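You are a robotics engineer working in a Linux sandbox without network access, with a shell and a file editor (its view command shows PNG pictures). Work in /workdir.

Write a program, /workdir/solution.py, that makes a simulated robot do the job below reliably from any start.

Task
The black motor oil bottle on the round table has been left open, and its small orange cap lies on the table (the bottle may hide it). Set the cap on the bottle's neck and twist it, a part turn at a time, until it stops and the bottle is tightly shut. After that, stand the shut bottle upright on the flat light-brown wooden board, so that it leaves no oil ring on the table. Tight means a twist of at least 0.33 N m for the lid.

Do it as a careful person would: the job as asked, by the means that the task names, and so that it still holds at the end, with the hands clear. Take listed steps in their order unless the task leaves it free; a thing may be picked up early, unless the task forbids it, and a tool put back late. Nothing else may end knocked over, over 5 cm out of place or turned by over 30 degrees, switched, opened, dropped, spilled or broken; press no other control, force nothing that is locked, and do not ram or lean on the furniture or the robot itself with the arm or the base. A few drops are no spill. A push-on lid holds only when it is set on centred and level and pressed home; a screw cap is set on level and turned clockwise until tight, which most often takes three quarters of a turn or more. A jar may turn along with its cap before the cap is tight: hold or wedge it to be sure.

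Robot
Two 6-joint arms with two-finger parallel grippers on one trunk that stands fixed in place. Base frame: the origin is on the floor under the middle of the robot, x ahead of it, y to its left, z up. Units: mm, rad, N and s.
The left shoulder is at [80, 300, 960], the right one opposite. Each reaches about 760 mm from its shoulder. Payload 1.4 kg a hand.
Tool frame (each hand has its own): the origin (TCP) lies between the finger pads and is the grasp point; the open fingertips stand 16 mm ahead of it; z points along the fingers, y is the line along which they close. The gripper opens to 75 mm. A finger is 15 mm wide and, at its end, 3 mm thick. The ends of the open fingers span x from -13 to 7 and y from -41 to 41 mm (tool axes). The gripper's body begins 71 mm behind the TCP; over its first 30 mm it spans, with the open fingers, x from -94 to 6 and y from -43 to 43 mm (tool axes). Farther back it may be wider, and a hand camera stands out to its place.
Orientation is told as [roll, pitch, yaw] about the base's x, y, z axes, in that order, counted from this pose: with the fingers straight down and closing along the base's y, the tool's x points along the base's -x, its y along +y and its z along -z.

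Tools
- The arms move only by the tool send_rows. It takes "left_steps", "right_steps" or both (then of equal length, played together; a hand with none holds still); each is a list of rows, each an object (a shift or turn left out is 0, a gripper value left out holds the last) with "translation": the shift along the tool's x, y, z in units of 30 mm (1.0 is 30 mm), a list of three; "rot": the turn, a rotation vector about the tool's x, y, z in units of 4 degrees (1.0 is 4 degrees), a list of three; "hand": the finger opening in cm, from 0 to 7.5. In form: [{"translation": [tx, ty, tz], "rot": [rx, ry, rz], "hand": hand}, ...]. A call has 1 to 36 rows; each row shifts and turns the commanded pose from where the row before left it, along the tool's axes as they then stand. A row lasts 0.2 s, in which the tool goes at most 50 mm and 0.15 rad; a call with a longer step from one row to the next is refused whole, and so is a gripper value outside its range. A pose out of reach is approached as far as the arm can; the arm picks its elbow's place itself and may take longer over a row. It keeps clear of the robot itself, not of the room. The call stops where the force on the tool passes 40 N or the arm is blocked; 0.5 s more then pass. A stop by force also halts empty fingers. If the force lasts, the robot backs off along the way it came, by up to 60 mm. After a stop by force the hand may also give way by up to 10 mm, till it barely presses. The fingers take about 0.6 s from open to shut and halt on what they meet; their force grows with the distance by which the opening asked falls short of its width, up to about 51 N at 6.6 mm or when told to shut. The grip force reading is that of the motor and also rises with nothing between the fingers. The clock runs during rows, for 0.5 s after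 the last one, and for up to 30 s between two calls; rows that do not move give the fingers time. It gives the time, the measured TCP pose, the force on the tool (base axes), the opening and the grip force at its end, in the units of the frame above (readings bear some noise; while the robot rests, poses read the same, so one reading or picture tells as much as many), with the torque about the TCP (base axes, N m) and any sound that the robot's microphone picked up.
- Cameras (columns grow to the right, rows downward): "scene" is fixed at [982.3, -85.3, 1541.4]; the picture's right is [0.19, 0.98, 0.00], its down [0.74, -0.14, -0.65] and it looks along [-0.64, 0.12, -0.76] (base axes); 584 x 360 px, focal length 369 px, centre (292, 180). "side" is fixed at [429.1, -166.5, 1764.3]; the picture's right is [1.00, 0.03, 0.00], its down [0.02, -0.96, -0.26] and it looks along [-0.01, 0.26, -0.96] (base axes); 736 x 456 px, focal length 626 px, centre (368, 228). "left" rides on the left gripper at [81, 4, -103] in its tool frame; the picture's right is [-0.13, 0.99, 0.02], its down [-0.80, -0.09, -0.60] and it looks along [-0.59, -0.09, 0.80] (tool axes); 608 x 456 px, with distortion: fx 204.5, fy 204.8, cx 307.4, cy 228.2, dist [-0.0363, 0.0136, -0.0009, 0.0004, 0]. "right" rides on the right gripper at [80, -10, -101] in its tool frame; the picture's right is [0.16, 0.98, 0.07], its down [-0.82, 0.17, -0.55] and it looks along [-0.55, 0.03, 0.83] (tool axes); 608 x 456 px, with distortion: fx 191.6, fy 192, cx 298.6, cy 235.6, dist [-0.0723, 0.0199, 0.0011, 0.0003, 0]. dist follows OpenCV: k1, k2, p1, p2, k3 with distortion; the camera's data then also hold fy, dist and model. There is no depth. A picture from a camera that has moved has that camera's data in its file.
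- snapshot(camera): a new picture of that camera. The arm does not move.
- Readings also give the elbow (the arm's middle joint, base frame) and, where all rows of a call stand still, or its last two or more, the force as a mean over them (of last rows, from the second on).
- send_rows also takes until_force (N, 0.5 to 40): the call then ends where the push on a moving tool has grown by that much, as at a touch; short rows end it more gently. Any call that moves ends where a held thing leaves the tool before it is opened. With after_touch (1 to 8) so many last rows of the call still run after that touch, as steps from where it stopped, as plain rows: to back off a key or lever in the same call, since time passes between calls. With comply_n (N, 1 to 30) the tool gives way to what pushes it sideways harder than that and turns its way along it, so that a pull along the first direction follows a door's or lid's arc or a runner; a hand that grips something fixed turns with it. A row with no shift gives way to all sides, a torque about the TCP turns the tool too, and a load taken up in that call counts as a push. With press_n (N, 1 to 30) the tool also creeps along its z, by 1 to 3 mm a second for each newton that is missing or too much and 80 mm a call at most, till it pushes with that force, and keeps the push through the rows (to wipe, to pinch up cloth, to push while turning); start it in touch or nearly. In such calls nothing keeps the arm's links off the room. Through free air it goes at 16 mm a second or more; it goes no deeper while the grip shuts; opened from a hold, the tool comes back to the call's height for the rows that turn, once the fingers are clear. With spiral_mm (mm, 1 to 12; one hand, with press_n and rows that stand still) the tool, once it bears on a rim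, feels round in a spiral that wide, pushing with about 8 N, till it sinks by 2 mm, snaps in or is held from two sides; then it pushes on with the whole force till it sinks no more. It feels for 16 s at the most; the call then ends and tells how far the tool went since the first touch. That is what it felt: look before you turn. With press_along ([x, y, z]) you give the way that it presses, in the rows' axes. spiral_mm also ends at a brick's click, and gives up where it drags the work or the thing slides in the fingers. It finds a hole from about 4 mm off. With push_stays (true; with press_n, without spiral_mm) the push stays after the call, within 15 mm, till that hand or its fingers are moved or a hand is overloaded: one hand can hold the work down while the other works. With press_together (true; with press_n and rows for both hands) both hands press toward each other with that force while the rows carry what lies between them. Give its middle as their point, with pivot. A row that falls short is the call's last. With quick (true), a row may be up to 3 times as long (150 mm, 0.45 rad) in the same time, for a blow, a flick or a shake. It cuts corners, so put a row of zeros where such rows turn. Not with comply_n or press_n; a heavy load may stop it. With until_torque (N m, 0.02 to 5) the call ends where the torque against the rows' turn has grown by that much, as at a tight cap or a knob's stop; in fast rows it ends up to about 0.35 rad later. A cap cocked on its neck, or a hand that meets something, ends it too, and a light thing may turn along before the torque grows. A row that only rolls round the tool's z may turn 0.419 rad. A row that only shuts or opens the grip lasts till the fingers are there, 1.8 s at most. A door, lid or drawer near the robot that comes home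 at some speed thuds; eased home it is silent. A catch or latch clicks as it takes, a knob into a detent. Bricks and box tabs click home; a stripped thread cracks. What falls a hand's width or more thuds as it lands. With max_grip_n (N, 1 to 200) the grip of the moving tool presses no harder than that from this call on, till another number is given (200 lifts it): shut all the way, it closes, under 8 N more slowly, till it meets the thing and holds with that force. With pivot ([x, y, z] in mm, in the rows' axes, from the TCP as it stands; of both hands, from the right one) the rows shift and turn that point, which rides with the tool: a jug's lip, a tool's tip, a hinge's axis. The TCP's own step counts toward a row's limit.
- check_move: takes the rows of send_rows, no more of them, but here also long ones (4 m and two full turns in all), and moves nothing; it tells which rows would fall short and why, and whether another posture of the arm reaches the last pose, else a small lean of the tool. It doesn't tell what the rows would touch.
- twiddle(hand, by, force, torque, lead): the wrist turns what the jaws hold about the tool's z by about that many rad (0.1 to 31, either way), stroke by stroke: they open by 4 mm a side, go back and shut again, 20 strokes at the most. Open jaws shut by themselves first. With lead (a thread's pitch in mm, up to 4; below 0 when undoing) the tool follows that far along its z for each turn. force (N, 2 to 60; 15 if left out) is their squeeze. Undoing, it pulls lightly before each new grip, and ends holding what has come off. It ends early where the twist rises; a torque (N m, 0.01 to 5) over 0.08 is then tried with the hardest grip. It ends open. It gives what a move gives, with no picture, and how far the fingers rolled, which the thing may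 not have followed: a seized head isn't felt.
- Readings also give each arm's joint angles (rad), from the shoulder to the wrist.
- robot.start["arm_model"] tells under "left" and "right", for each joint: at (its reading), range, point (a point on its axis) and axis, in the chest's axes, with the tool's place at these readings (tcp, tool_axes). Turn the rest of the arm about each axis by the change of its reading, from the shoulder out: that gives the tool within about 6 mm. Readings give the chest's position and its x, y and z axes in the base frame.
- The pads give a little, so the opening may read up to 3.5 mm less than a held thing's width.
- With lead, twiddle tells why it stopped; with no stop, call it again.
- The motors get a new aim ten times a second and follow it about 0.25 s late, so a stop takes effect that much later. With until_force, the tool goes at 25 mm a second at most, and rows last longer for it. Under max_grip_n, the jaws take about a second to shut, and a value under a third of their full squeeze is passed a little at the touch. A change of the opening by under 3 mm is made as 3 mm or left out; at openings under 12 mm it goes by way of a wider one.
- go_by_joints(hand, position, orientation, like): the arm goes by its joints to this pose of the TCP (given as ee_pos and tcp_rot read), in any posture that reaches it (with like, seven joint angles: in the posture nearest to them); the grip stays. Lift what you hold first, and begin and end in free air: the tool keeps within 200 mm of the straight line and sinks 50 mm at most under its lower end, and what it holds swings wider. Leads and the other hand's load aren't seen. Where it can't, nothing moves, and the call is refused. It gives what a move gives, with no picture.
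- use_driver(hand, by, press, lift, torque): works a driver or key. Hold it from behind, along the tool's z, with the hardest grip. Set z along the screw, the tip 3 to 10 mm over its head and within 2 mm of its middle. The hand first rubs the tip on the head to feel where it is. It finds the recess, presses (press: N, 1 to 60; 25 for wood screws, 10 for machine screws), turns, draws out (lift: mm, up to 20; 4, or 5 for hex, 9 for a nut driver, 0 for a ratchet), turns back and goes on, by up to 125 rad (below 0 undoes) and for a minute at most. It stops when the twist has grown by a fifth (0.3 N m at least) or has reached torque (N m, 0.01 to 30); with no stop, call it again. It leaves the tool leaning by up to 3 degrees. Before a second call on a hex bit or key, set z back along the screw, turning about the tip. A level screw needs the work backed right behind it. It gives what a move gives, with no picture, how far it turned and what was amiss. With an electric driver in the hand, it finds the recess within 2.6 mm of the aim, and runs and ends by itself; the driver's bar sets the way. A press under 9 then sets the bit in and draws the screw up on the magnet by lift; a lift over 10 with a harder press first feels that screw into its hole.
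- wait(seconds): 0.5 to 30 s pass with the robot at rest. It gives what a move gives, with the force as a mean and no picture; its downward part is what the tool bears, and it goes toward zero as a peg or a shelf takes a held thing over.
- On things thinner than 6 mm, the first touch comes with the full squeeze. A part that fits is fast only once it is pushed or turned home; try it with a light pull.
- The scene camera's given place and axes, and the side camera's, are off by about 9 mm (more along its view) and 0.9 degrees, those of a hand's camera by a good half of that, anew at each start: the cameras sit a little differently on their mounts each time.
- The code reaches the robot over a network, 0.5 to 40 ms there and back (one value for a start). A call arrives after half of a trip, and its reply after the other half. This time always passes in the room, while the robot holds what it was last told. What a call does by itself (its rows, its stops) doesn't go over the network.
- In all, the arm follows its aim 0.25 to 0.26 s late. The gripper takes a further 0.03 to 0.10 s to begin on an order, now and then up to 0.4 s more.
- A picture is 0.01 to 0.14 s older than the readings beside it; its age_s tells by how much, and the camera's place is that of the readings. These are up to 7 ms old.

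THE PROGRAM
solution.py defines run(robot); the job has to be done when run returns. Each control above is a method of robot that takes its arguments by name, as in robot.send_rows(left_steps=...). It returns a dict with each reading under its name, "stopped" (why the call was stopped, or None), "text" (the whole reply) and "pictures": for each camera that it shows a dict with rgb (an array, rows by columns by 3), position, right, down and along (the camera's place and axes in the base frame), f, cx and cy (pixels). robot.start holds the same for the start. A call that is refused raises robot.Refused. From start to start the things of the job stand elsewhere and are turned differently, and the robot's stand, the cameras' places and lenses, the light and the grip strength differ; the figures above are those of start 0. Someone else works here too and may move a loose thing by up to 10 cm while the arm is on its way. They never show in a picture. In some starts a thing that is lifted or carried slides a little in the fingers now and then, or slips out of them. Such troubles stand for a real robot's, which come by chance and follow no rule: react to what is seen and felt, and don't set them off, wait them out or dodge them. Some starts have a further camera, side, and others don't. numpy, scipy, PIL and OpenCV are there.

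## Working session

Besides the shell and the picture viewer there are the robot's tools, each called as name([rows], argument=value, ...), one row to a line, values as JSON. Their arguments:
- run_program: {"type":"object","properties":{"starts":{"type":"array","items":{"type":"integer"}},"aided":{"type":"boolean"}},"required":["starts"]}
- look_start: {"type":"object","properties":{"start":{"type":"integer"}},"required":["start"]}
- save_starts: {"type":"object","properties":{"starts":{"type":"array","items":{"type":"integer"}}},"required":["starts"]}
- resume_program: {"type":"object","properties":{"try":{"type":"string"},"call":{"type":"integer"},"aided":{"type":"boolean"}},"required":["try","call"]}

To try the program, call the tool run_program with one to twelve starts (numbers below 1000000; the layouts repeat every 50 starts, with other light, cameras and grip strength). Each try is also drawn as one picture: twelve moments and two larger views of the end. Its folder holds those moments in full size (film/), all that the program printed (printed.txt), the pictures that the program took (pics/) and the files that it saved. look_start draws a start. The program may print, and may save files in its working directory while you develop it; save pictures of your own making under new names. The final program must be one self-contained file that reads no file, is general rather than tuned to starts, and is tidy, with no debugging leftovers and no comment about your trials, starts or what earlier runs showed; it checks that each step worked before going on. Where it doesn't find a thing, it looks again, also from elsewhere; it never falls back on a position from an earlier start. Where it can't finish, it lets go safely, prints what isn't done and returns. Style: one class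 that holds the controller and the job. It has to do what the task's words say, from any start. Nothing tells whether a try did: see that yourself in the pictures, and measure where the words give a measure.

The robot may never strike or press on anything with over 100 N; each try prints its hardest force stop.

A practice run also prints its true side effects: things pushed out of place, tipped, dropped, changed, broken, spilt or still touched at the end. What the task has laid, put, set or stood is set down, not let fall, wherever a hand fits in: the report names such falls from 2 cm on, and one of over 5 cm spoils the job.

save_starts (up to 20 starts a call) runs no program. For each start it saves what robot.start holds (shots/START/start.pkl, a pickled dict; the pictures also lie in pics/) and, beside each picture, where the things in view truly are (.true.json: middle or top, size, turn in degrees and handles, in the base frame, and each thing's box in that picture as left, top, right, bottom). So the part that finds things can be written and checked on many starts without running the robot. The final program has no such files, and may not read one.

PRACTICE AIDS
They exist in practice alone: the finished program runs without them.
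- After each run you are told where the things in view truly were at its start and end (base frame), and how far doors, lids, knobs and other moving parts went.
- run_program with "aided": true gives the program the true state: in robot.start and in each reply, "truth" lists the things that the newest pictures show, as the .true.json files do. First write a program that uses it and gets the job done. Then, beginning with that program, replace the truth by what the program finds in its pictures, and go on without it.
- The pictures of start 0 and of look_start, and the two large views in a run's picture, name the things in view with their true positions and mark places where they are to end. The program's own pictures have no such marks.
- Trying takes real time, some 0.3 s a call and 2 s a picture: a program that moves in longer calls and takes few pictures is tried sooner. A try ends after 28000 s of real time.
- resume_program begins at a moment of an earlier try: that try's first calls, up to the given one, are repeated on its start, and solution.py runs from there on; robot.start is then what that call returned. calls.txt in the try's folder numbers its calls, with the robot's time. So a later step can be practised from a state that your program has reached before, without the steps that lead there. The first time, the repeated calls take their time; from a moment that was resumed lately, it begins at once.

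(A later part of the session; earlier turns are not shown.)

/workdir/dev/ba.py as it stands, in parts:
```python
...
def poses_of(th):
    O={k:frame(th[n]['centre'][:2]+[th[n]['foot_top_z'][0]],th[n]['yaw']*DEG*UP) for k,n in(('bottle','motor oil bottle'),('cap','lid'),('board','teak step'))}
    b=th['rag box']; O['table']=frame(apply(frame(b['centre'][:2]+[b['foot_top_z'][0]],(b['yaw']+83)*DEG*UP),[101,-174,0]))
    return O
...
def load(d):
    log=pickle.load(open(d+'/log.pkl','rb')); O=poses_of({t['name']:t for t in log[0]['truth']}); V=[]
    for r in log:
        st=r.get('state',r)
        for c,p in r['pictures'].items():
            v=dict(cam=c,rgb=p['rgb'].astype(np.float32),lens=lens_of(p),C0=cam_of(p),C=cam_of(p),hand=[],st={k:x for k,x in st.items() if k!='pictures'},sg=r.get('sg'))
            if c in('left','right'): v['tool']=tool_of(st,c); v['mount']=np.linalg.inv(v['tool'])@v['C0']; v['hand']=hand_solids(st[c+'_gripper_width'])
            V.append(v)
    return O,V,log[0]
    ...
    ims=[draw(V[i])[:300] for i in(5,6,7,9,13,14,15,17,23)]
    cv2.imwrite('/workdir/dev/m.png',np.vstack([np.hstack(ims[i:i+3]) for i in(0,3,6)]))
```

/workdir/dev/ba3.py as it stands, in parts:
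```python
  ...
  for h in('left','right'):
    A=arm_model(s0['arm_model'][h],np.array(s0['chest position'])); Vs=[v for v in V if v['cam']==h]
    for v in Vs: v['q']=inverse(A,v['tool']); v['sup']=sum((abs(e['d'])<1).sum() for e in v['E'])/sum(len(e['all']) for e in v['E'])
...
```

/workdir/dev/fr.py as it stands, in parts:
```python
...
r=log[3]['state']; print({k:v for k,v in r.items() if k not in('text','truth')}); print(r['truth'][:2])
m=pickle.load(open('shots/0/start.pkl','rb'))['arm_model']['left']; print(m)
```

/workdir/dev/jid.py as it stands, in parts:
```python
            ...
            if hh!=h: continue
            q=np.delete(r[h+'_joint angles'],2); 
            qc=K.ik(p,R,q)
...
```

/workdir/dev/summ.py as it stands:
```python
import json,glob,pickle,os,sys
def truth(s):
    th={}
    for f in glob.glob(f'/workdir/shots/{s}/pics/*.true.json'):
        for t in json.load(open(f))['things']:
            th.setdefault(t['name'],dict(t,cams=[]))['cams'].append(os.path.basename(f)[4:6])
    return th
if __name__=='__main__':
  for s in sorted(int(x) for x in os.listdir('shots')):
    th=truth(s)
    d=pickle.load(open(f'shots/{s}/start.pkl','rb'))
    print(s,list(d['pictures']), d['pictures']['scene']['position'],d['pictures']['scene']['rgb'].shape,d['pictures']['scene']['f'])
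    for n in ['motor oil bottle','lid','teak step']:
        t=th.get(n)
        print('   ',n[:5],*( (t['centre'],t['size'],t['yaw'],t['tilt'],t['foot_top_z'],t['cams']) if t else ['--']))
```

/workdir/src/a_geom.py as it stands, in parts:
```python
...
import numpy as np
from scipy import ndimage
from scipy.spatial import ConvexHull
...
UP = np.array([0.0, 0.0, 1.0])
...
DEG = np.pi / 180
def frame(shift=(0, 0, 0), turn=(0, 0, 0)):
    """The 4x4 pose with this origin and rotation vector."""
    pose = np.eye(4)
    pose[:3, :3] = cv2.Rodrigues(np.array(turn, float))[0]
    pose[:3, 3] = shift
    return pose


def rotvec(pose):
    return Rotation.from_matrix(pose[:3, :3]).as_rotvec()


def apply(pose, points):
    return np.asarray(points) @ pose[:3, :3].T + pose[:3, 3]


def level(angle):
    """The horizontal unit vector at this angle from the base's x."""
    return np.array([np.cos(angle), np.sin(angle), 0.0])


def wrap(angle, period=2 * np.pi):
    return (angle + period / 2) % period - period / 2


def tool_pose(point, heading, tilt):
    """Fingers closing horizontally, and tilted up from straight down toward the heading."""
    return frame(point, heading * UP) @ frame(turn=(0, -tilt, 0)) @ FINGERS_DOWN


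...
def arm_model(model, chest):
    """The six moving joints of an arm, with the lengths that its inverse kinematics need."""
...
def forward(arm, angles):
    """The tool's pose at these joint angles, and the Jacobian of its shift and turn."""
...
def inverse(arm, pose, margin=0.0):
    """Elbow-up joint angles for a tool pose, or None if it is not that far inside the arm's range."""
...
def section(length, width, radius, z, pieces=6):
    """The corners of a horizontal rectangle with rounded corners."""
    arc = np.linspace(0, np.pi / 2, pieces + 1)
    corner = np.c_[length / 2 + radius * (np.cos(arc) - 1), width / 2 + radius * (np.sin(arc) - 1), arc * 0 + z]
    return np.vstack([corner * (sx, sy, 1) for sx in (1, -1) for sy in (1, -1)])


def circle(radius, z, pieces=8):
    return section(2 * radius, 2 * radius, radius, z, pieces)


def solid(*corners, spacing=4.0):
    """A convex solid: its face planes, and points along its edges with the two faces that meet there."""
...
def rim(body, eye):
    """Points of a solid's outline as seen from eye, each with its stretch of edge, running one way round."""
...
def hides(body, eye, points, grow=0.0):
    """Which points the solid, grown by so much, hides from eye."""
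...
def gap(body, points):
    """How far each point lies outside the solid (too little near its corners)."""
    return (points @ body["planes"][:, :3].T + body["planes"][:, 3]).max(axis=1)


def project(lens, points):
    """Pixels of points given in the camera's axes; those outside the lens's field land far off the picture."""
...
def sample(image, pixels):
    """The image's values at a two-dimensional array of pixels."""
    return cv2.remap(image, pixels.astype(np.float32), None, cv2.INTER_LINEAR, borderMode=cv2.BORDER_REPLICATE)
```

```bash
cd /workdir; cat > dev/plan0.py <<'E'
import sys; sys.path.insert(0,'dev')
from ba import *
from summ import truth
s0=pickle.load(open('shots/0/start.pkl','rb'))
A={h:arm_model(s0['arm_model'][h],np.array(s0['chest position'])) for h in('left','right')}
def balls(h,T,w,m=.06):
    q=inverse(A[h],T,m)
    if q is None: return None
    B=[(x,s*(w/2+y),z,r) for s in(1,-1) for x,y,z,r in[(3,0,12,4),(-9,0,12,4),(0,1,-20,7),(-35,1,-20,7)]+[(x,10,-62,13) for x in(-5,-30,-55,-80)]]
    B+=[(x,y,-88,18) for x in(-12,-44,-76) for y in(-27,27)]+[(-44,0,z,36) for z in(-125,-160,-190)]+[(85,0,-108,26),(40,0,-115,15)]
    B=np.array(B,float); B[:,:3]=apply(T,B[:,:3]); a=A[h]
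    o=level(q[0]*a['signs'][0]); sh=a['point'][0]*[1,1,0]+20*o+UP*960; el=sh+a['lengths'][0]*(o*np.sin(q[1])+UP*np.cos(q[1])); b=q[1]+q[2]-a['crank']; wr=el+a['lengths'][1]*(o*np.sin(b)+UP*np.cos(b))
    return np.vstack([B]+[np.r_[el+(wr-el)*u,38] for u in np.linspace(0,1,8)])
def clear(B,S,P): return (gap(S,apply(np.linalg.inv(P),B[:,:3]))-B[:,3]).min()
bot=solid(section(103,62,15,0,2),section(103,62,15,146,2),circle(18,223,2)); board=solid(section(220,120,1,0,1),section(220,120,1,25,1))
fig=[]
for s in range(40):
    th=truth(s); O=poses_of(th); b=th['rag box']; box=solid(section(*b['size'][:2],1,0,1),section(*b['size'][:2],1,b['size'][2],1)); Pb=frame(b['centre'][:2]+[b['foot_top_z'][0]],b['yaw']*DEG*UP)
    c=O['cap'][:3,3]; out=[]
    for h in A:
        d=c-A[h]['point'][0]; rad=np.arctan2(d[1],d[0]); R=[]
        for dh in range(-60,61,5):
            for t in(30,35,40):
                B=balls(h,tool_pose(c+20*UP-4*level(rad+dh*DEG),rad+dh*DEG,t*DEG),52)
                if B is not None: R.append((dh,t,clear(B,box,Pb),clear(B,board,O['board']),clear(B,bot,O['bottle'])))
        R=np.array(R)
        if len(R)==0: out.append(f'{h[0]} none'); continue
        i=R[:,2:].min(1).argmax(); r0=R[R[:,0]==0]
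        out.append(f"{h[0]} {rad/DEG:.0f} rad {r0[0,1:].astype(int) if len(r0) else ''} best {R[i].astype(int)}")
    print(s,int(wrap(th['motor oil bottle']['yaw']-20,180)+20),*out)
    im=np.full((300,280,3),255,np.uint8); px=lambda p:np.c_[(420-p[:,1])/2.5,(850-p[:,0])/2.5].astype(np.int32)
    for X,P,col in((circle(394,0,24),O['table'],(0,100,200)),(section(103,62,15,0,2),O['bottle'],(0,0,0)),(circle(18,0),O['cap'],(0,0,255)),(section(220,120,1,0,1),O['board'],(80,150,180)),(section(*b['size'][:2],1,0,1),Pb,(0,160,0))):
        cv2.polylines(im,[cv2.convexHull(px(apply(P,X)))],True,col,1)
    cv2.polylines(im,[px(np.array([[60,300],c[:2]]))],False,(255,0,0)); cv2.putText(im,str(s),(3,15),0,.5,(0,0,0)); fig.append(im[:215])
cv2.imwrite('dev/m.png',np.vstack([np.hstack(fig[i:i+5]) for i in range(0,40,5)]))
E
python3 dev/plan0.py
```

```text
0 -46 l -22 rad [30 27 27 43] best [-15  35  31  36  47] r 36 rad [ 40  47  26 -52] best [-10  40  40  25 -34]
1 20 l -16 rad [30 20 28 55] best [-20  40  23  38  60] r none
2 -13 l -19 rad [ 30   7  27 -43] best [ 15  30  -2  30 -15] r none
3 109 l -16 rad [ 30  33  22 -41] best [-50  40  24  41  24] r none
4 -12 l -20 rad [30 50 22 -3] best [-55  35  31  28  11] r 43 rad [35 54 20 -9] best [30 40 67 -2  0]
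5 -45 l -15 rad [ 30  32  30 -16] best [-40  40  33  50  33] r none
6 72 l -13 rad [30 15 37 30] best [-30  35  26  52  39] r none
7 28 l -23 rad [30 43 22  4] best [-40  40  35  36  41] r 37 rad [40 59 14  8] best [ 5 40 62 12 14]
8 -3 l -23 rad [ 30  30  63 -33] best [-60  30  18  75  17] r 36 rad [40 42 42  1] best [20 40 54 23 13]
9 95 l -16 rad [30 26 21  6] best [-45  40  15  38  17] r none
10 84 l -16 rad [30 24 22 -1] best [-40  35  16  35  13] r none
11 34 l -12 rad [ 30  33  31 -23] best [-60  30  31  38  -3] r none
12 -34 l -21 rad [ 30  35  33 -17] best [50 40 53 -2 -9] r none
13 -32 l -11 rad [ 30  31  22 -43] best [60 35 47 23  7] r none
14 24 l -22 rad [35 27 34 -8] best [-35  40  30  52   4] r none
15 45 l -17 rad [30 17 38 23] best [-30  35  29  53  34] r 43 rad [ 40  50  32 -36] best [  0  40  50  32 -36]
16 60 l -11 rad [30 27 27 20] best [-35  30  36  41  36] r none
17 60 l -14 rad [ 30  26  22 -41] best [40 40 33 21 24] r none
18 17 l -15 rad [30 19 22  6] best [-35  30  14  28  14] r none
19 26 l -25 rad [30 37 31  0] best [-45  40  38  33  32] r 31 rad [40 61 -2  1] best [ 0 40 61 -2  1]
20 63 l -24 rad [30 18 34 -3] best [-45  30  14  54  10] r 34 rad [ 40  43  32 -47] best [ 20  40  44  13 -16]
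21 29 l -23 rad [30 29 22 12] best [-40  40  28  46  28] r none
22 -67 l -19 rad [30 23 22 -3] best [-35  30  19  33  19] r none
23 73 l -26 rad [30 36 23 13] best [-35  30  34  38  33] r 37 rad [ 30  41  22 -18] best [30 30 36 20 28]
24 -22 l -17 rad [30 34 22 -7] best [-55  30  25  28  11] r none
25 -54 l -20 rad [ 30  37  22 -24] best [60 30 36 17 -5] r none
26 3 l -22 rad [ 30  14  39 -27] best [-55  40  18  61 -11] r none
27 40 l -23 rad [ 30  15  22 -45] best [-30  35  14  34  17] r 35 rad [40 28 19 27] best [-5 40 25 21 23]
28 -31 l -17 rad [30 34 30 32] best [-20  40  43  44  38] r none
29 81 l -22 rad [30 32 29 -4] best [-40  30  31  44   9] r 41 rad [ 35  53  28 -41] best [45 40 41 -2 -4]
30 -65 l -19 rad [30 29 40 16] best [-20  35  38  51  43] r none
31 46 l -24 rad [ 30  37  21 -42] best [60 30 36 12  1] r 36 rad [35 44 12  1] best [10 35 50  8  6]
32 -14 l -21 rad [ 35  17  26 -12] best [-35  40  19  44   2] r none
33 -66 l -17 rad [ 30  30  22 -29] best [-45  30  23  33  25] r none
34 -30 l -18 rad [30 20 37 -1] best [-50  30  25  50  24] r none
35 -10 l -21 rad [30 25 25 64] best [-15  40  27  37  69] r none
36 -51 l -22 rad [30 35 26  0] best [-35  40  41  47  11] r 36 rad [ 40  58  28 -41] best [  0  40  58  28 -41]
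37 21 l -25 rad [30 32 23  9] best [-35  30  26  38  21] r 38 rad [ 30  32  23 -45] best [35 40 47 -2 -1]
38 77 l -18 rad [ 30  22  35 -43] best [-60  30  17  36   8] r none
39 53 l -20 rad [ 30  35  22 -29] best [-45  40  23  40  23] r none
```

View /workdir/dev/m.png

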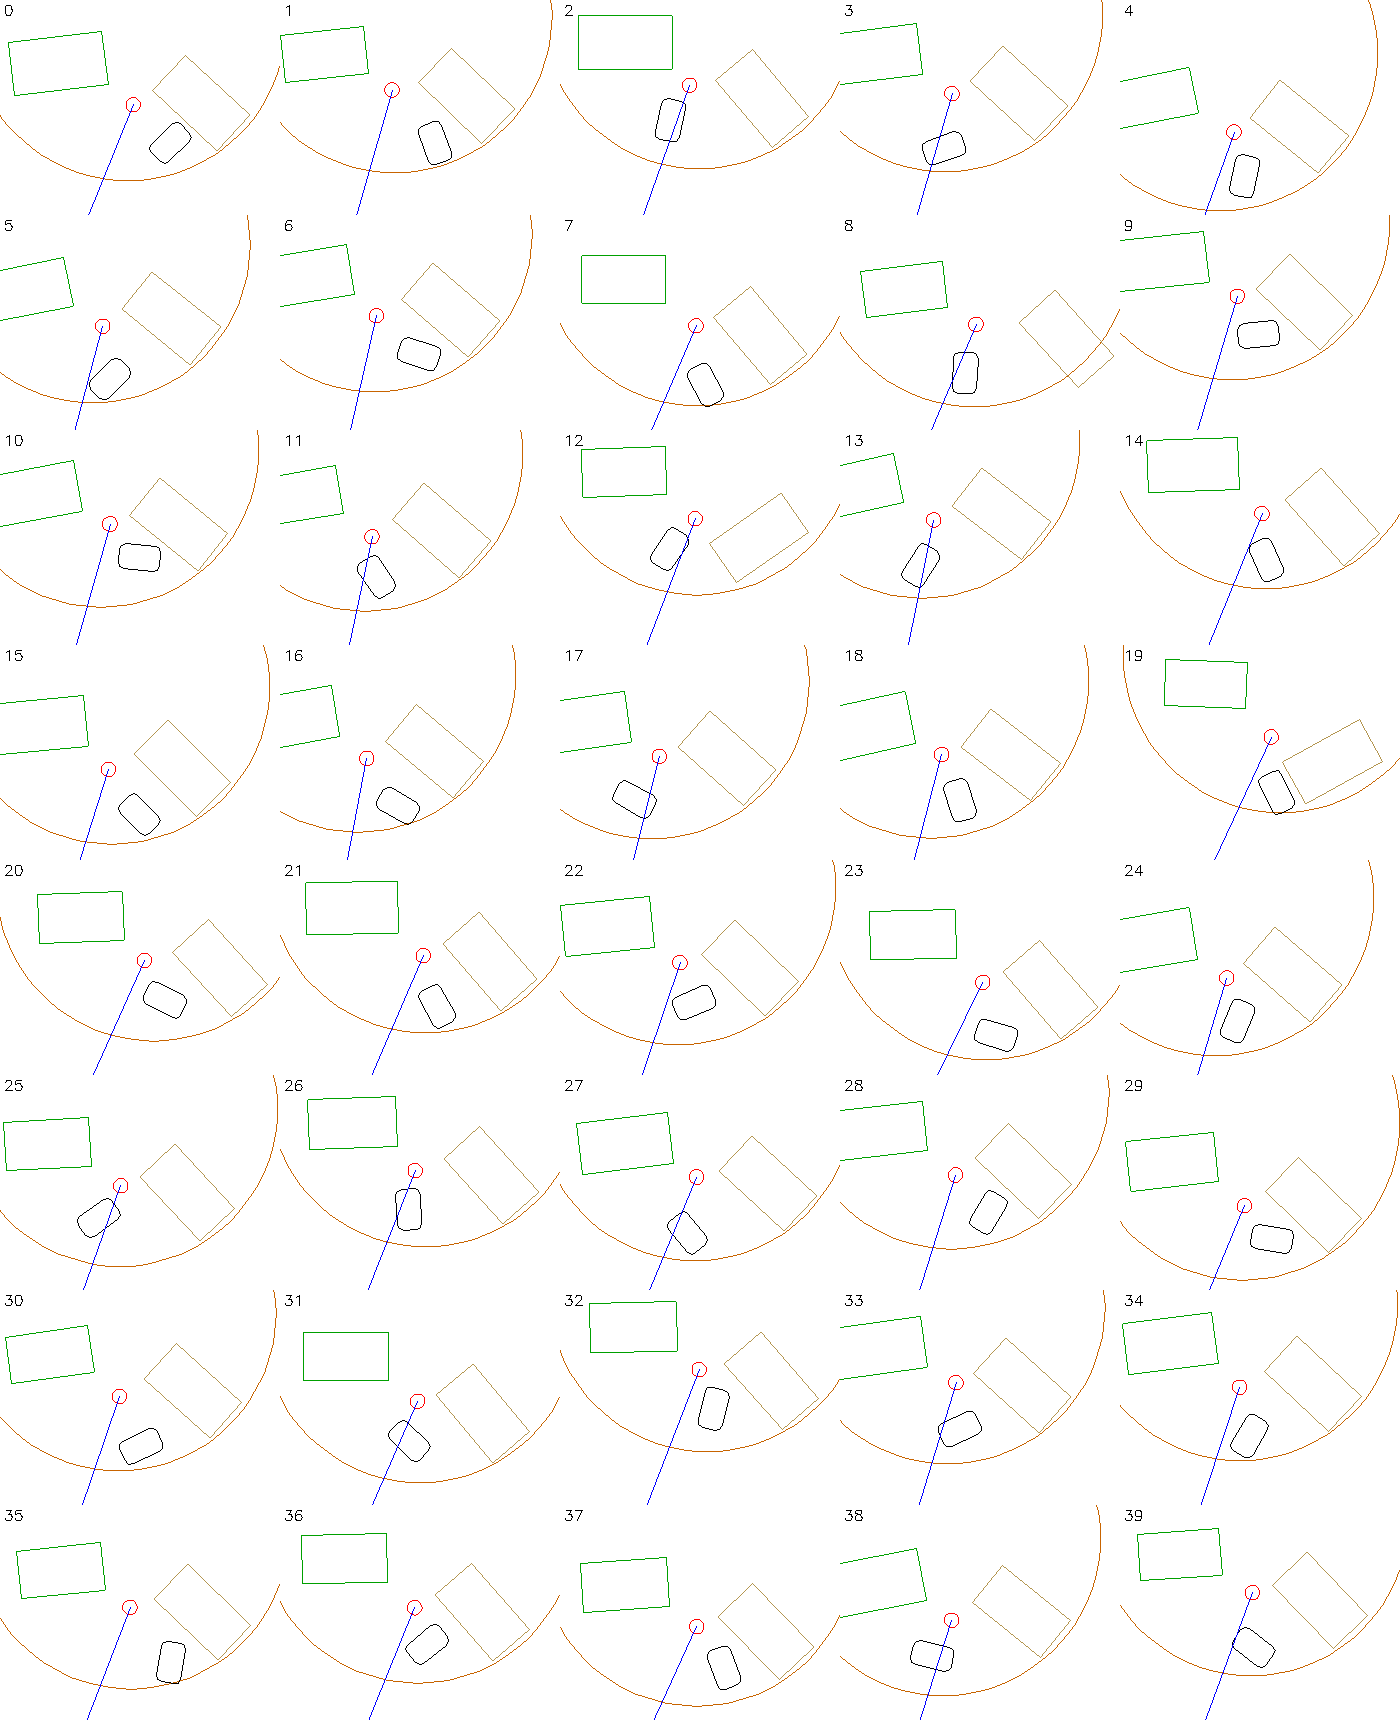

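```bash
cd /workdir; cat > src/b_shapes.py <<'E'


def ramp(value, zero, one):
    return np.clip((value - zero) / (one - zero), 0, 1)


def likeness(rgb, colour):
    """How well each pixel fits a named colour, from 0 to 1."""
    red, green, blue = np.moveaxis(rgb, -1, 0)
    warmth, redness = (red - blue) / (red + blue + 20), (red - green) / (red + green + 20)
    if colour == "black":
        return ramp(np.maximum(np.maximum(red, green), blue), 110, 60)
    if colour == "tan":
        return ramp(warmth, 0.03, 0.1) * ramp(redness, 0.24, 0.17) * ramp(green, 200, 160)
    if colour == "card":
        return ramp(redness, 0.24, 0.17)
    return ramp(warmth, 0.2, 0.35) * ramp(redness, 0.1, 0.18) * ramp(redness, 0.6, 0.45)


def edge_maps(rgb, colour):
    """For each outward direction, how near each pixel is to an outline of something of that colour."""
    smooth = cv2.GaussianBlur(rgb, (0, 0), 1.0)
    dx, dy = (cv2.Sobel(smooth, -1, *order, scale=1 / 8) for order in ((1, 0), (0, 1)))
    xx, xy, yy = (np.einsum("ijk,ijk->ij", a, b) for a, b in ((dx, dx), (dx, dy), (dy, dy)))
    fits, maps = likeness(smooth, colour), []
    for angle in np.arange(DIRECTIONS) * 2 * np.pi / DIRECTIONS:
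        c, s = np.float32(level(angle)[:2])
        across = np.abs(c * c * xx + 2 * c * s * xy + s * s * yy)
        strength = ramp(np.sqrt(across) - 1.5 * np.sqrt(np.abs(xx + yy - across)), 1.0, 4.5)
        inside = np.roll(fits, (round(3 * s), round(3 * c)), axis=(0, 1))
        edge = (63 * strength * inside).astype(np.uint8)
        maps.append(sum(cv2.dilate(edge, np.ones((size, size))) for size in (1, 3, 7, 13)))
    return np.array(maps)


def moved(points, twists):
    """The points after each of several small motions (shift, then rotation vector)."""
    return points + twists[:, None, :3] + np.cross(twists[:, None, 3:], points)


def slope(pose_of, state):
    """How a pose shifts and turns, in its own axes, with each entry of the state."""
    back = np.linalg.inv(pose_of(state))
    change = np.array([back @ pose_of(state + step) for step in np.eye(len(state)) * 1e-5])
    return (change[:, [0, 1, 2, 2, 0, 1], [3, 3, 3, 1, 2, 0]] / 1e-5).T


def spread(*sigmas):
    """The covariance of three shifts (mm) and three turns (degrees)."""
    return np.diag(np.square(np.multiply(sigmas, [1, 1, 1, DEG, DEG, DEG])))


def bottle_section(scale, z):
    return section(102.4 * scale, 58.9 * scale, 15.1 * scale, z, 4)


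def block(length, width, height):
    return solid(section(length, width, 0, 0), section(length, width, 0, height), spacing=6)


def finger(side, opening, *levels):
    """The part of a finger between levels of (z, least x, most x, thickness)."""
    return solid([(x, side * (opening / 2 + y), z) for z, low, high, thick in levels
                  for x in (low, high) for y in (0, thick)], spacing=2)


def hand_parts(opening):
    """The fingers, palm, wrist and camera of a hand, in its tool frame."""
    boxes = [((-94, 8), (-45, 45), (-62, -100)), ((-80, -8), (-36, 36), (-100, -215)), ((60, 105), (-25, 25), (-105, -135))]
    return ([finger(side, opening, (16, -13, 7, 3), (-70, -90, 8, 24)) for side in (1, -1)]
            + [solid(list(itertools.product(*box)), spacing=10) for box in boxes])


DIRECTIONS = 16
BOTTLE_HEIGHT, CAP_HEIGHT, CAP_RADIUS, BOARD_HEIGHT, TABLE_RADIUS = 223.0, 22.4, 17.65, 25.0, 394.0
SHAPES = {
    "table": [(solid(circle(TABLE_RADIUS, 0, 24), circle(TABLE_RADIUS, -17.5, 24), spacing=12), "orange")],
    "bottle": [(solid(*map(bottle_section, (0.926, 1, 1, 0.314), (0, 4.6, 146, 195)), spacing=5), "black"),
               (solid(bottle_section(0.287, 202), bottle_section(0.287, BOTTLE_HEIGHT), spacing=2), "black"),
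               (solid(circle(18.3, 199.1), circle(18.3, 199.5), spacing=2), "orange")],
    "cap": [(solid(circle(CAP_RADIUS, 0), circle(CAP_RADIUS, CAP_HEIGHT), spacing=2), "orange")],
    "board": [(block(220, 120, BOARD_HEIGHT), "tan")],
    "box": [(block(220, 125, 125), "card")],
    "fingers": [(finger(side, 75, (16, -8, 7, 3), (-15, -30, 7, 10)), "black") for side in (1, -1)],
}
E
cat > src/c_see.py <<'E'


class Job:
    """Finds the things by their outlines, drives the soft arms, and caps and moves the bottle."""

    def __init__(self, robot):
        self.robot, self.now = robot, robot.start
        self.random = np.random.default_rng(0)
        self.arms = {hand: arm_model(robot.start["arm_model"][hand], np.array(robot.start["chest position"]))
                     for hand in ("left", "right")}
        # One Kalman filter holds six numbers for each camera's error, each arm's joint offsets and each thing's pose.
        priors = {"scene": spread(7, 7, 12, 0.7, 0.7, 0.7), "side": spread(7, 7, 12, 0.7, 0.7, 0.7)}
        for hand in self.arms:
            priors[hand] = np.diag(np.square(np.array([0.7, 0.9, 0.9, 2.0, 1.5, 2.8]) * DEG))
            priors[hand + " mount"] = spread(4.5, 4.5, 4.5, 0.4, 0.4, 0.4)
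        priors.update({name: np.eye(6) for name in ("play", *SHAPES)})
        self.slots = {name: slice(6 * k, 6 * k + 6) for k, name in enumerate(priors)}
        self.state, self.doubt = np.zeros(6 * len(priors)), block_diag(*priors.values())
        self.anchors = {}

    # What is believed

    def angles(self, hand):
        """The joint readings, refined by the tool's finer position reading."""
        angles = np.delete(self.now[hand + "_joint angles"], 2)
        pose, jacobian = forward(self.arms[hand], angles)
        return angles + np.linalg.pinv(jacobian[:3]) @ (self.now[hand + "_ee_pos"] - pose[:3, 3])

    def pose(self, name, state=None, view=None):
        """Where a tool or a thing truly is: now, or when the view was taken."""
        state = self.state if state is None else state
        if name == "floor":
            return np.eye(4)
        if name == "top":
            return frame(UP * self.pose("table", state)[2, 3])
        own = state[self.slots[name]]
        if name in self.arms:
            return forward(self.arms[name], own + (view["angles"][name] if view else self.angles(name)))[0]
        parent, base = (view["camera"], np.eye(4)) if name == "fingers" else self.anchors[name]
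        return self.pose(parent, state, view) @ base @ frame(own[:3], own[3:])

    def eye(self, view, state=None):
        """The true pose of the view's camera."""
        state = self.state if state is None else state
        name, play = view["camera"], state[self.slots["play"]]
        if name not in self.arms:
            return view["given"] @ frame(*np.split(state[self.slots[name]] + play / 4, 2))
        mount = frame(*np.split(state[self.slots[name + " mount"]], 2))
        return self.pose(name, state, view) @ frame(play[:3], play[3:]) @ view["given"] @ mount

    def forget(self, name, doubt):
        slot = self.slots[name]
        self.state[slot], self.doubt[slot], self.doubt[:, slot] = 0, 0, 0
        self.doubt[slot, slot] = doubt

    def suppose(self, name, parent, pose, doubt):
        """Believes from now on that the thing is about here, and goes with that parent."""
        self.anchors[name] = parent, np.linalg.inv(self.pose(parent)) @ pose
        self.forget(name, doubt)

    def loosen(self, name, doubt):
        self.doubt[self.slots[name], self.slots[name]] += doubt

    @property
    def belief(self):
        return self.state.copy(), self.doubt.copy(), dict(self.anchors)

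    @belief.setter
    def belief(self, kept):
        self.state, self.doubt, self.anchors = (part.copy() for part in kept)

    # Seeing

    def view(self, camera, picture=None):
        """A picture, newly taken unless given, with its camera's data and the arms' readings."""
        picture = picture or self.robot.snapshot(camera=camera)["pictures"][camera]
        given = frame(picture["position"], rotvec(np.array([picture[key] for key in ("right", "down", "along")]).T))
        angles = {hand: self.angles(hand) for hand in self.arms}
        if camera in self.arms:
            given = np.linalg.inv(forward(self.arms[camera], angles[camera])[0]) @ given
        lens = (picture["f"], picture.get("fy", picture["f"]), picture["cx"], picture["cy"]), picture.get("dist", [0] * 5)
        return dict(camera=camera, rgb=np.float32(picture["rgb"]), lens=lens, given=given, angles=angles, maps={},
                    hands={hand: hand_parts(self.now[hand + "_gripper_width"]) for hand in self.arms})

    def clear_pixels(self, view, name):
        """The mask of the picture's parts in which neither a hand nor another known thing may cover this one."""
        covers = [(hand, part) for hand, parts in view["hands"].items()
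                  for part in (parts[:4] if hand == view["camera"] else parts)
                  if hand != view["camera"] or name != "fingers" and (name, self.anchors[name][0]) != ("cap", hand)]
        if name != "fingers" and self.anchors[name][0] in ("top", "floor"):
            covers += [(other, part) for other in ("bottle", "box") if other in self.anchors and name not in ("bottle", other)
                       for part, _ in SHAPES[other]]
        mask, to_eye = np.zeros(view["rgb"].shape[:2], np.uint8), np.linalg.inv(self.eye(view))
        mask[1:-1, 1:-1] = 1
        for owner, part in covers:
            pose = to_eye @ self.pose(owner, view=view)
            points = apply(pose, rim(part, np.linalg.inv(pose)[:3, 3])[0])
            pixels = project(view["lens"], points[points[:, 2] > 10])
            if len(pixels):
                cv2.fillConvexPoly(mask, cv2.convexHull(pixels.round().astype(np.int32)), 0)
        return cv2.erode(mask, np.ones((7, 7)))

    def support(self, view, colour, mask, points, ends):
        """For stretches of outline in the camera's axes: their pixels in plain view, and those that look right."""
        if colour not in view["maps"]:
            view["maps"][colour] = edge_maps(view["rgb"], colour)
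        pixels = project(view["lens"], points)
        dx, dy = np.moveaxis(project(view["lens"], ends) - pixels, -1, 0)
        column, row = np.moveaxis(np.clip(pixels.round(), 0, np.array(mask.shape[::-1]) - 1).astype(int), -1, 0)
        direction = np.round(np.arctan2(-dx, dy) * DIRECTIONS / (2 * np.pi)).astype(int) % DIRECTIONS
        length, shown = np.minimum(np.hypot(dx, dy), 12), mask[row, column] * (points[..., 2] > 10)
        return length, length * shown * (view["maps"][colour][direction, row, column] / 252 - 0.4)

    def outline(self, name, seen):
        """The stretches of each part's outline that other parts neither hide nor back with the same colour."""
        eye, pieces = np.linalg.inv(seen)[:3, 3], []
        for part, colour in SHAPES[name]:
            points, spans = rim(part, eye)
            keep = np.ones(len(points), bool)
            for other, other_colour in SHAPES[name][:2]:
                if other is not part:
                    keep &= ~hides(other, eye, eye + (points - eye) * (3 if colour == other_colour else 1), 0.3)
            pieces.append((points[keep], spans[keep], colour))
        return pieces

    def best_twist(self, view, name, mask, seen, doubt):
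        """The likely small motion that best lays the thing's outline on the picture, by shrinking random search."""
        root, pieces = np.linalg.cholesky(doubt), self.outline(name, seen)
        best = np.zeros((1, 6))
        for scale in (1.2, 0.6, 0.35, 0.2, 0.1, 0.05):
            tries = np.vstack([best, best[self.random.integers(len(best), size=400)] + self.random.normal(0, scale, (400, 6))])
            total, good = sum(np.sum(self.support(view, colour, mask, *(apply(seen, moved(p[::2], tries @ root.T))
                                                                       for p in (points, points + spans))), axis=2)
                              for points, spans, colour in pieces)
            best = tries[np.argsort(0.006 * np.sum(tries ** 2, axis=1) - good / (total + 1))[:15]]
        return root @ best[0]

    def edges(self, view, name, mask, seen, reach):
        """For outline points in plain view: their normal motion per twist, the way to the nearest edge, their length."""
        found = [np.zeros((0, 8))]
        for points, spans, colour in self.outline(name, seen):
            pixels = project(view["lens"], apply(seen, points))
            shown = (apply(seen, points)[:, 2] > 10) & (ndimage.map_coordinates(mask, pixels.T[::-1], order=0) > 0)
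            if not shown.any():
                continue
            points, spans, pixels = points[shown], spans[shown], pixels[shown]
            along = project(view["lens"], apply(seen, points + spans)) - pixels
            length = np.linalg.norm(along, axis=1) + 1e-6
            along /= length[:, None]
            normal, steps = along[:, ::-1] * (1, -1), np.arange(-reach - 2.5, reach + 1.6, 0.5)
            profile = np.mean([sample(view["rgb"], (pixels + k * along)[:, None] + normal[:, None] * steps[:, None])
                               for k in (-1, 0, 1)], axis=0)
            rise = profile[:, 6:] - profile[:, 2:-4]
            rise = rise @ np.array([0.6, 0.8, 0.3]) if colour == "black" else np.linalg.norm(rise, axis=2)
            before, middle, after, steps = rise[:, :-2], rise[:, 1:-1], rise[:, 2:], steps[5:-3]
            merit = np.minimum(middle, 60) * likeness(profile[:, 1:-7], colour) * (middle > before) * (middle >= after)
            pick = np.arange(len(points)), np.argmax(merit * np.exp(-(steps / reach) ** 2), axis=1)
            miss = steps[pick[1]] + 0.25 * ((before - after) / np.minimum(before + after - 2 * middle, -1e-6))[pick]
            motion = (project(view["lens"], apply(seen, moved(points, np.eye(6) * 1e-4))) - pixels) / 1e-4
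            found.append(np.c_[np.sum(motion * normal, axis=2).T, np.where(merit[pick] > 7, miss, 1e3), length])
        found = np.vstack(found)
        return found[:, :6], found[:, 6], np.minimum(found[:, 7], 6)

    def fit(self, view, name, least=0.5):
        """Lays the thing's outline on the picture and learns from it. Gives the share that fits; None if hidden."""
        def seen(state):
            return np.linalg.inv(self.eye(view, state)) @ self.pose(name, state, view)

        if view is not self.fitted:
            self.forget("play", spread(0.8, 0.8, 0.8, 0.25, 0.25, 0.25))
            self.fitted = view
        change, mask = slope(seen, self.state), self.clear_pixels(view, name)
        doubt = change @ self.doubt @ change.T
        gain = self.doubt @ change.T @ np.linalg.inv(doubt)
        twist = self.best_twist(view, name, mask, seen(self.state), doubt)
        for reach in (5, 4, 3, 2, 2):
            motion, miss, length = self.edges(view, name, mask, seen(self.state + gain @ twist), reach)
            if length.sum() < 25:
                return None
            aim = miss + motion @ twist
            for _ in range(3):
                weight = length / (1 + ((aim - motion @ twist) / (0.45 * reach)) ** 2) ** 2 * (miss < 1e3)
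                weight *= 1 / (1 + length.sum() / TRUST[name])
                known = motion.T @ (weight[:, None] * motion)
                twist = np.linalg.solve(np.linalg.inv(doubt) + known, motion.T @ (weight * aim))
        surprise = twist @ np.linalg.solve(doubt, twist)
        share = length @ ramp(np.abs(aim - motion @ twist), 1.5, 0.5) / length.sum() - 0.01 * max(surprise - 15, 0)
        if share >= least:
            self.state = self.state + gain @ twist
            self.doubt = self.doubt - gain @ (doubt - np.linalg.inv(np.linalg.inv(doubt) + known)) @ gain.T
        return share

    def sightings(self, name, views, count=3):
        """The likeliest poses of a thing, from a grid over all the room it may have, voted on by all the views."""
        step, turns, slack = SEARCH[name]
        x, y = np.mgrid[340:1000 if name == "table" else 800:step, -300:480:step]
        places = np.c_[x.ravel(), y.ravel(), np.full(x.size, self.pose("top")[2, 3])]
        allowed = np.linalg.norm(places - self.pose("table")[:3, 3], axis=1) < TABLE_RADIUS
        votes = np.zeros((turns, *x.shape))
        for view in views:
            mask, eye = self.clear_pixels(view, name), self.eye(view)
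            scores = np.zeros((turns, x.size))
            tiles = (np.floor(places[:, :2] / 90) @ (100, 1)) * np.where(allowed, 1, np.nan)
            for turn, tile in itertools.product(range(turns), np.unique(tiles[allowed])):
                here = places[tiles == tile]
                seen = np.linalg.inv(eye) @ frame(here.mean(axis=0), UP * np.pi * turn / turns)
                shifts = ((here - here.mean(axis=0)) @ eye[:3, :3])[:, None]
                part, colour = SHAPES[name][0]
                points, spans = (values[::2] for values in rim(part, np.linalg.inv(seen)[:3, 3]))
                total, good = np.sum(self.support(view, colour, mask, apply(seen, points) + shifts,
                                                  apply(seen, points + spans) + shifts), axis=2)
                scores[turn, tiles == tile] = good / (total + 1)
            scores = scores.reshape(votes.shape)
            votes += scores + ndimage.maximum_filter(scores, (1, slack, slack))
        votes[:, ~allowed.reshape(x.shape)] = -np.inf
        poses = []
        for _ in range(count):
            turn, i, j = np.unravel_index(votes.argmax(), votes.shape)
            poses.append(frame((x[i, j], y[i, j], places[0, 2]), UP * np.pi * turn / turns))
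            alike = np.abs(wrap(np.arange(turns) - turn, turns)) < 3
            votes[alike[:, None, None] & (np.hypot(x - x[i, j], y - y[i, j]) < 30)] = -np.inf
        return poses

    def find(self, name, views):
        """Looks for a thing anywhere in these views, and tells whether at least two of them agree on it."""
        before, results = self.belief, []
        parent = "floor" if name == "table" else "top"
        self.anchors.setdefault(name, (parent, np.eye(4)))
        for pose in self.sightings(name, views):
            self.belief = before
            self.suppose(name, parent, pose, FOUND[name])
            shares = [share for view in views if (share := self.fit(view, name)) is not None]
            results.append((sum(share - 0.4 for share in shares), shares, self.belief))
        _, shares, best = max(results, key=lambda result: result[0])
        self.dbg = [(round(r[0], 2), np.round(r[1], 2).tolist()) for r in results] #DBG
        found = sum(share > 0.55 for share in shares) >= 2
        self.belief = best if found else before
        return found
E
cat >> src/b_shapes.py <<'E'
TRUST = {"table": 10, "bottle": 150, "cap": 100, "board": 40, "box": 0.3, "fingers": 60}
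SEARCH = {"table": (10, 1, 5), "bottle": (8, 12, 5), "cap": (3, 1, 3), "board": (8, 18, 3), "box": (10, 12, 3)}
FOUND = {"table": spread(20, 20, 12, 0.05, 0.05, 0.05), "bottle": spread(12, 12, 0.3, 0.1, 0.1, 10),
         "cap": spread(4, 4, 0.3, 0.1, 0.1, 0.1), "board": spread(8, 8, 0.3, 0.1, 0.1, 5), "box": spread(10, 10, 5, 0.1, 0.1, 8)}
E
sed -i '1i import itertools\n' src/a_geom.py; sed -i 's/^from scipy import ndimage/from scipy import ndimage\nfrom scipy.linalg import block_diag/' src/a_geom.py
sed -i 's/        self.anchors = {}/        self.anchors, self.fitted = {}, None\n        self.forget("fingers", spread(0.1, 0.1, 0.1, 0.01, 0.01, 0.01))/' src/c_see.py
cat > dev/lib.py <<'E'
import sys,os,glob,pickle,time
os.environ['OMP_NUM_THREADS']='1'; os.environ['OPENBLAS_NUM_THREADS']='1'
sys.path.insert(0,'/workdir/dev')
from summ import truth
for f in sorted(glob.glob('/workdir/src/[a-z]_*.py')): exec(compile(open(f).read(),f,'exec'))
cv2.setNumThreads(1)
np.set_printoptions(precision=1,suppress=True,linewidth=200)
NAMES=dict(bottle='motor oil bottle',cap='lid',board='teak step',box='rag box')
def true_poses(th):
    if isinstance(th,list): th={t['name']:t for t in th}
    O={k:frame(th[n]['centre'][:2]+[th['teak step']['foot_top_z'][0]],th[n]['yaw']*DEG*UP) for k,n in NAMES.items() if n in th}
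    b=th['rag box']; O['table']=frame(apply(frame(b['centre'][:2]+[O['board'][2,3]],(b['yaw']+83)*DEG*UP),[101,-174,0]))
    return O
class Stub:
    def __init__(s,start): s.start=start
def shot(s): return pickle.load(open(f'/workdir/shots/{s}/start.pkl','rb'))
SHOTS=sorted(int(x) for x in os.listdir('/workdir/shots'))
def overlay(J,v,names=None,k=1,gamma=1):
    im=cv2.resize((255*(v['rgb'][:,:,::-1]/255)**gamma).astype(np.uint8),None,fx=k,fy=k,interpolation=cv2.INTER_CUBIC)
    for n in names or list(J.anchors)+(['fingers'] if v['camera'] in J.arms else []):
        M=np.linalg.inv(J.eye(v))@J.pose(n,view=v)
        for p,_,_ in J.outline(n,M):
            X=apply(M,p)
            for u in ((project(v['lens'],X[X[:,2]>10])+.5)*k).astype(int):
                if 0<=u[0]<im.shape[1] and 0<=u[1]<im.shape[0]: im[u[1]:u[1]+1+(k>2),u[0]:u[0]+1+(k>2)]=(0,255,0) if n!='cap' else (255,255,0)
    return im
def montage(ims,n,size=(520,390),out='/workdir/dev/m.png'):
    ims=[cv2.resize(i,size,interpolation=cv2.INTER_AREA) if i.shape[1::-1]!=size else i for i in ims]
    while len(ims)%n: ims.append(ims[0]*0)
    cv2.imwrite(out,np.vstack([np.hstack(ims[i:i+n]) for i in range(0,len(ims),n)]))
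E
cat > dev/t_find.py <<'E'
from lib import *
def one(s):
    st=shot(s); O=true_poses(truth(s)); J=Job(Stub(st)); V=[J.view(c,st['pictures'][c]) for c in('side','scene','left','right')]
    t=time.time(); out=[f'== {s}']
    J.suppose('table','floor',frame((780,100,728)),spread(100,100,12,.05,.05,.05))
    out.append(str([J.fit(v,'fingers') for v in V[2:]]))
    for n in('bottle','table','board','box','cap'):
        ok=J.find(n,V)
        if ok: P=J.pose(n); e=f"{P[:3,3]-O[n][:3,3]} {wrap(rotvec(P)[2]-rotvec(O[n])[2],np.pi)/DEG:.0f}"
        out.append(f"{n} {e if ok else 'NONE'} {J.dbg} {time.time()-t:.1f}".replace('np.float64',''))
    return '\n'.join(out),[overlay(J,v) for v in V]
if __name__=='__main__':
    from multiprocessing import Pool
    R=Pool(2).map(one,[int(a) for a in sys.argv[1:]])
    for r in R: print(r[0])
    montage(sum([r[1] for r in R[:3]],[]),4,(480,360))
E
cd dev; python3 t_find.py 0 7 21 37
```

```text
== 0
[np.float64(0.6096644838599153), np.float64(0.5649977266697761)]
bottle [  7.4   4.1 -10.3] -0 [((1.36), [0.67, 0.74, 0.74, 0.81]), ((-0.17), [0.42, 0.39, 0.24, 0.38]), ((-0.51), [0.3, 0.41, 0.0, 0.38])] 2.2
table [ 0.2 -5.2 -4.3] 0 [((0.78), [0.84, 0.44, 0.58, 0.53]), ((0.79), [0.9, 0.15, 0.64, 0.71]), ((0.69), [0.81, 0.42, 0.51, 0.54])] 2.9
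board [ 7.2 -1.7 -6.9] -0 [((1.96), [0.99, 0.82, 0.77, 0.99]), ((0.83), [0.62, 0.64, 0.49, 0.68]), ((1.93), [0.97, 0.82, 0.76, 0.99])] 5.2
box NONE [((0.27), [0.53, 0.52, 0.5, 0.33]), ((0.09), [0.5, 0.44, 0.48, 0.27]), ((0.27), [0.35, 0.36, 0.48, 0.68])] 6.8
cap [ 7.7  1.6 -7.6] -85 [((1.52), [0.81, 0.91, 1.0]), ((0.22), [0.59, 0.43]), ((0.11), [0.43, 0.48])] 7.5
== 7
[np.float64(0.5503037151760318), np.float64(0.5313281764215201)]
bottle [ -7.4   1.9 -11.5] -0 [((2.1), [0.94, 0.9, 0.88, 0.98]), ((2.05), [0.91, 0.91, 0.87, 0.96]), ((2.09), [0.93, 0.91, 0.87, 0.98])] 2.2
table [-13.4  -2.5  -9.4] 0 [((1.18), [0.86, 0.79, 0.47, 0.65]), ((1.11), [0.87, 0.72, 0.48, 0.65]), ((1.18), [0.9, 0.76, 0.48, 0.65])] 2.9
board [-8.2 -0.1 -9.5] -0 [((1.71), [0.9, 0.82, 0.72, 0.87]), ((0.63), [0.73, 0.55, 0.55]), ((0.62), [0.76, 0.48, 0.57])] 5.2
box NONE [((-0.64), [0.24, 0.0, 0.31, 0.41]), ((-0.39), [0.31, 0.0, 0.49]), ((-0.56), [0.32, 0.2, 0.07, 0.45])] 6.9
cap [-6.6  1.2 -9.6] 86 [((1.87), [0.9, 0.86, 0.88, 0.83]), ((0.35), [0.72, 0.46, 0.38]), ((0.08), [0.53, 0.38, 0.37])] 7.7
== 21
[np.float64(0.5941623261495215), np.float64(0.5573748307082499)]
bottle [-3.3  1.2 -7.2] -2 [((1.61), [0.94, 0.73, 0.73, 0.81]), ((1.55), [0.89, 0.71, 0.73, 0.81]), ((1.54), [0.85, 0.74, 0.73, 0.81])] 2.1
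table [-7.8 -2.7 -6.5] 0 [((1.29), [0.85, 0.58, 0.75, 0.72]), ((1.27), [0.84, 0.58, 0.75, 0.69]), ((1.25), [0.78, 0.6, 0.74, 0.73])] 2.8
board [-0.3  3.2 -7.5] -1 [((1.85), [0.69, 0.91, 0.94, 0.91]), ((0.95), [0.83, 0.76, 0.56]), ((1.97), [0.81, 0.88, 0.92, 0.96])] 4.8
box [ 50.2 -41.8  -8.1] 89 [((0.39), [0.81, 0.63, 0.28, 0.27]), ((0.21), [0.48, 0.54, 0.22, 0.58]), ((1.1), [0.8, 0.78, 0.65, 0.46])] 6.3
cap [ 0.3  3.6 -7.2] 35 [((2.09), [0.94, 0.93, 0.92, 0.9]), ((0.3), [0.41, 0.39, 0.69]), ((0.17), [0.43, 0.29, 0.66])] 6.9
== 37
[np.float64(0.5396057399097812), np.float64(0.5599246039371699)]
bottle [ -6.3   0.9 -11.5] 0 [((1.86), [0.98, 0.7, 0.97, 0.81]), ((-0.1), [0.33, 0.54, 0.28, 0.35]), ((-0.05), [0.31, 0.48, 0.41, 0.35])] 2.0
table [-10.8  -6.2  -7.3] -0 [((1.27), [0.82, 0.76, 0.59, 0.7]), ((1.28), [0.82, 0.76, 0.58, 0.71]), ((1.27), [0.82, 0.76, 0.58, 0.71])] 2.7
board [-7.1 -3.4 -7.3] -0 [((1.6), [0.98, 0.69, 0.7, 0.83]), ((0.72), [0.6, 0.44, 0.7, 0.58]), ((0.48), [0.63, 0.46, 0.55, 0.43])] 5.1
box NONE [((0.1), [0.42, 0.53, 0.31, 0.44]), ((-0.12), [0.32, 0.36, 0.3, 0.5]), ((-0.33), [0.35, 0.31, 0.26, 0.35])] 6.8
cap [-5.5 -0.4 -7.6] 42 [((1.83), [0.96, 0.81, 0.89, 0.78]), ((0.42), [0.6, 0.43, 0.6, 0.39]), ((0.71), [0.64, 0.59, 0.68])] 7.6
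```

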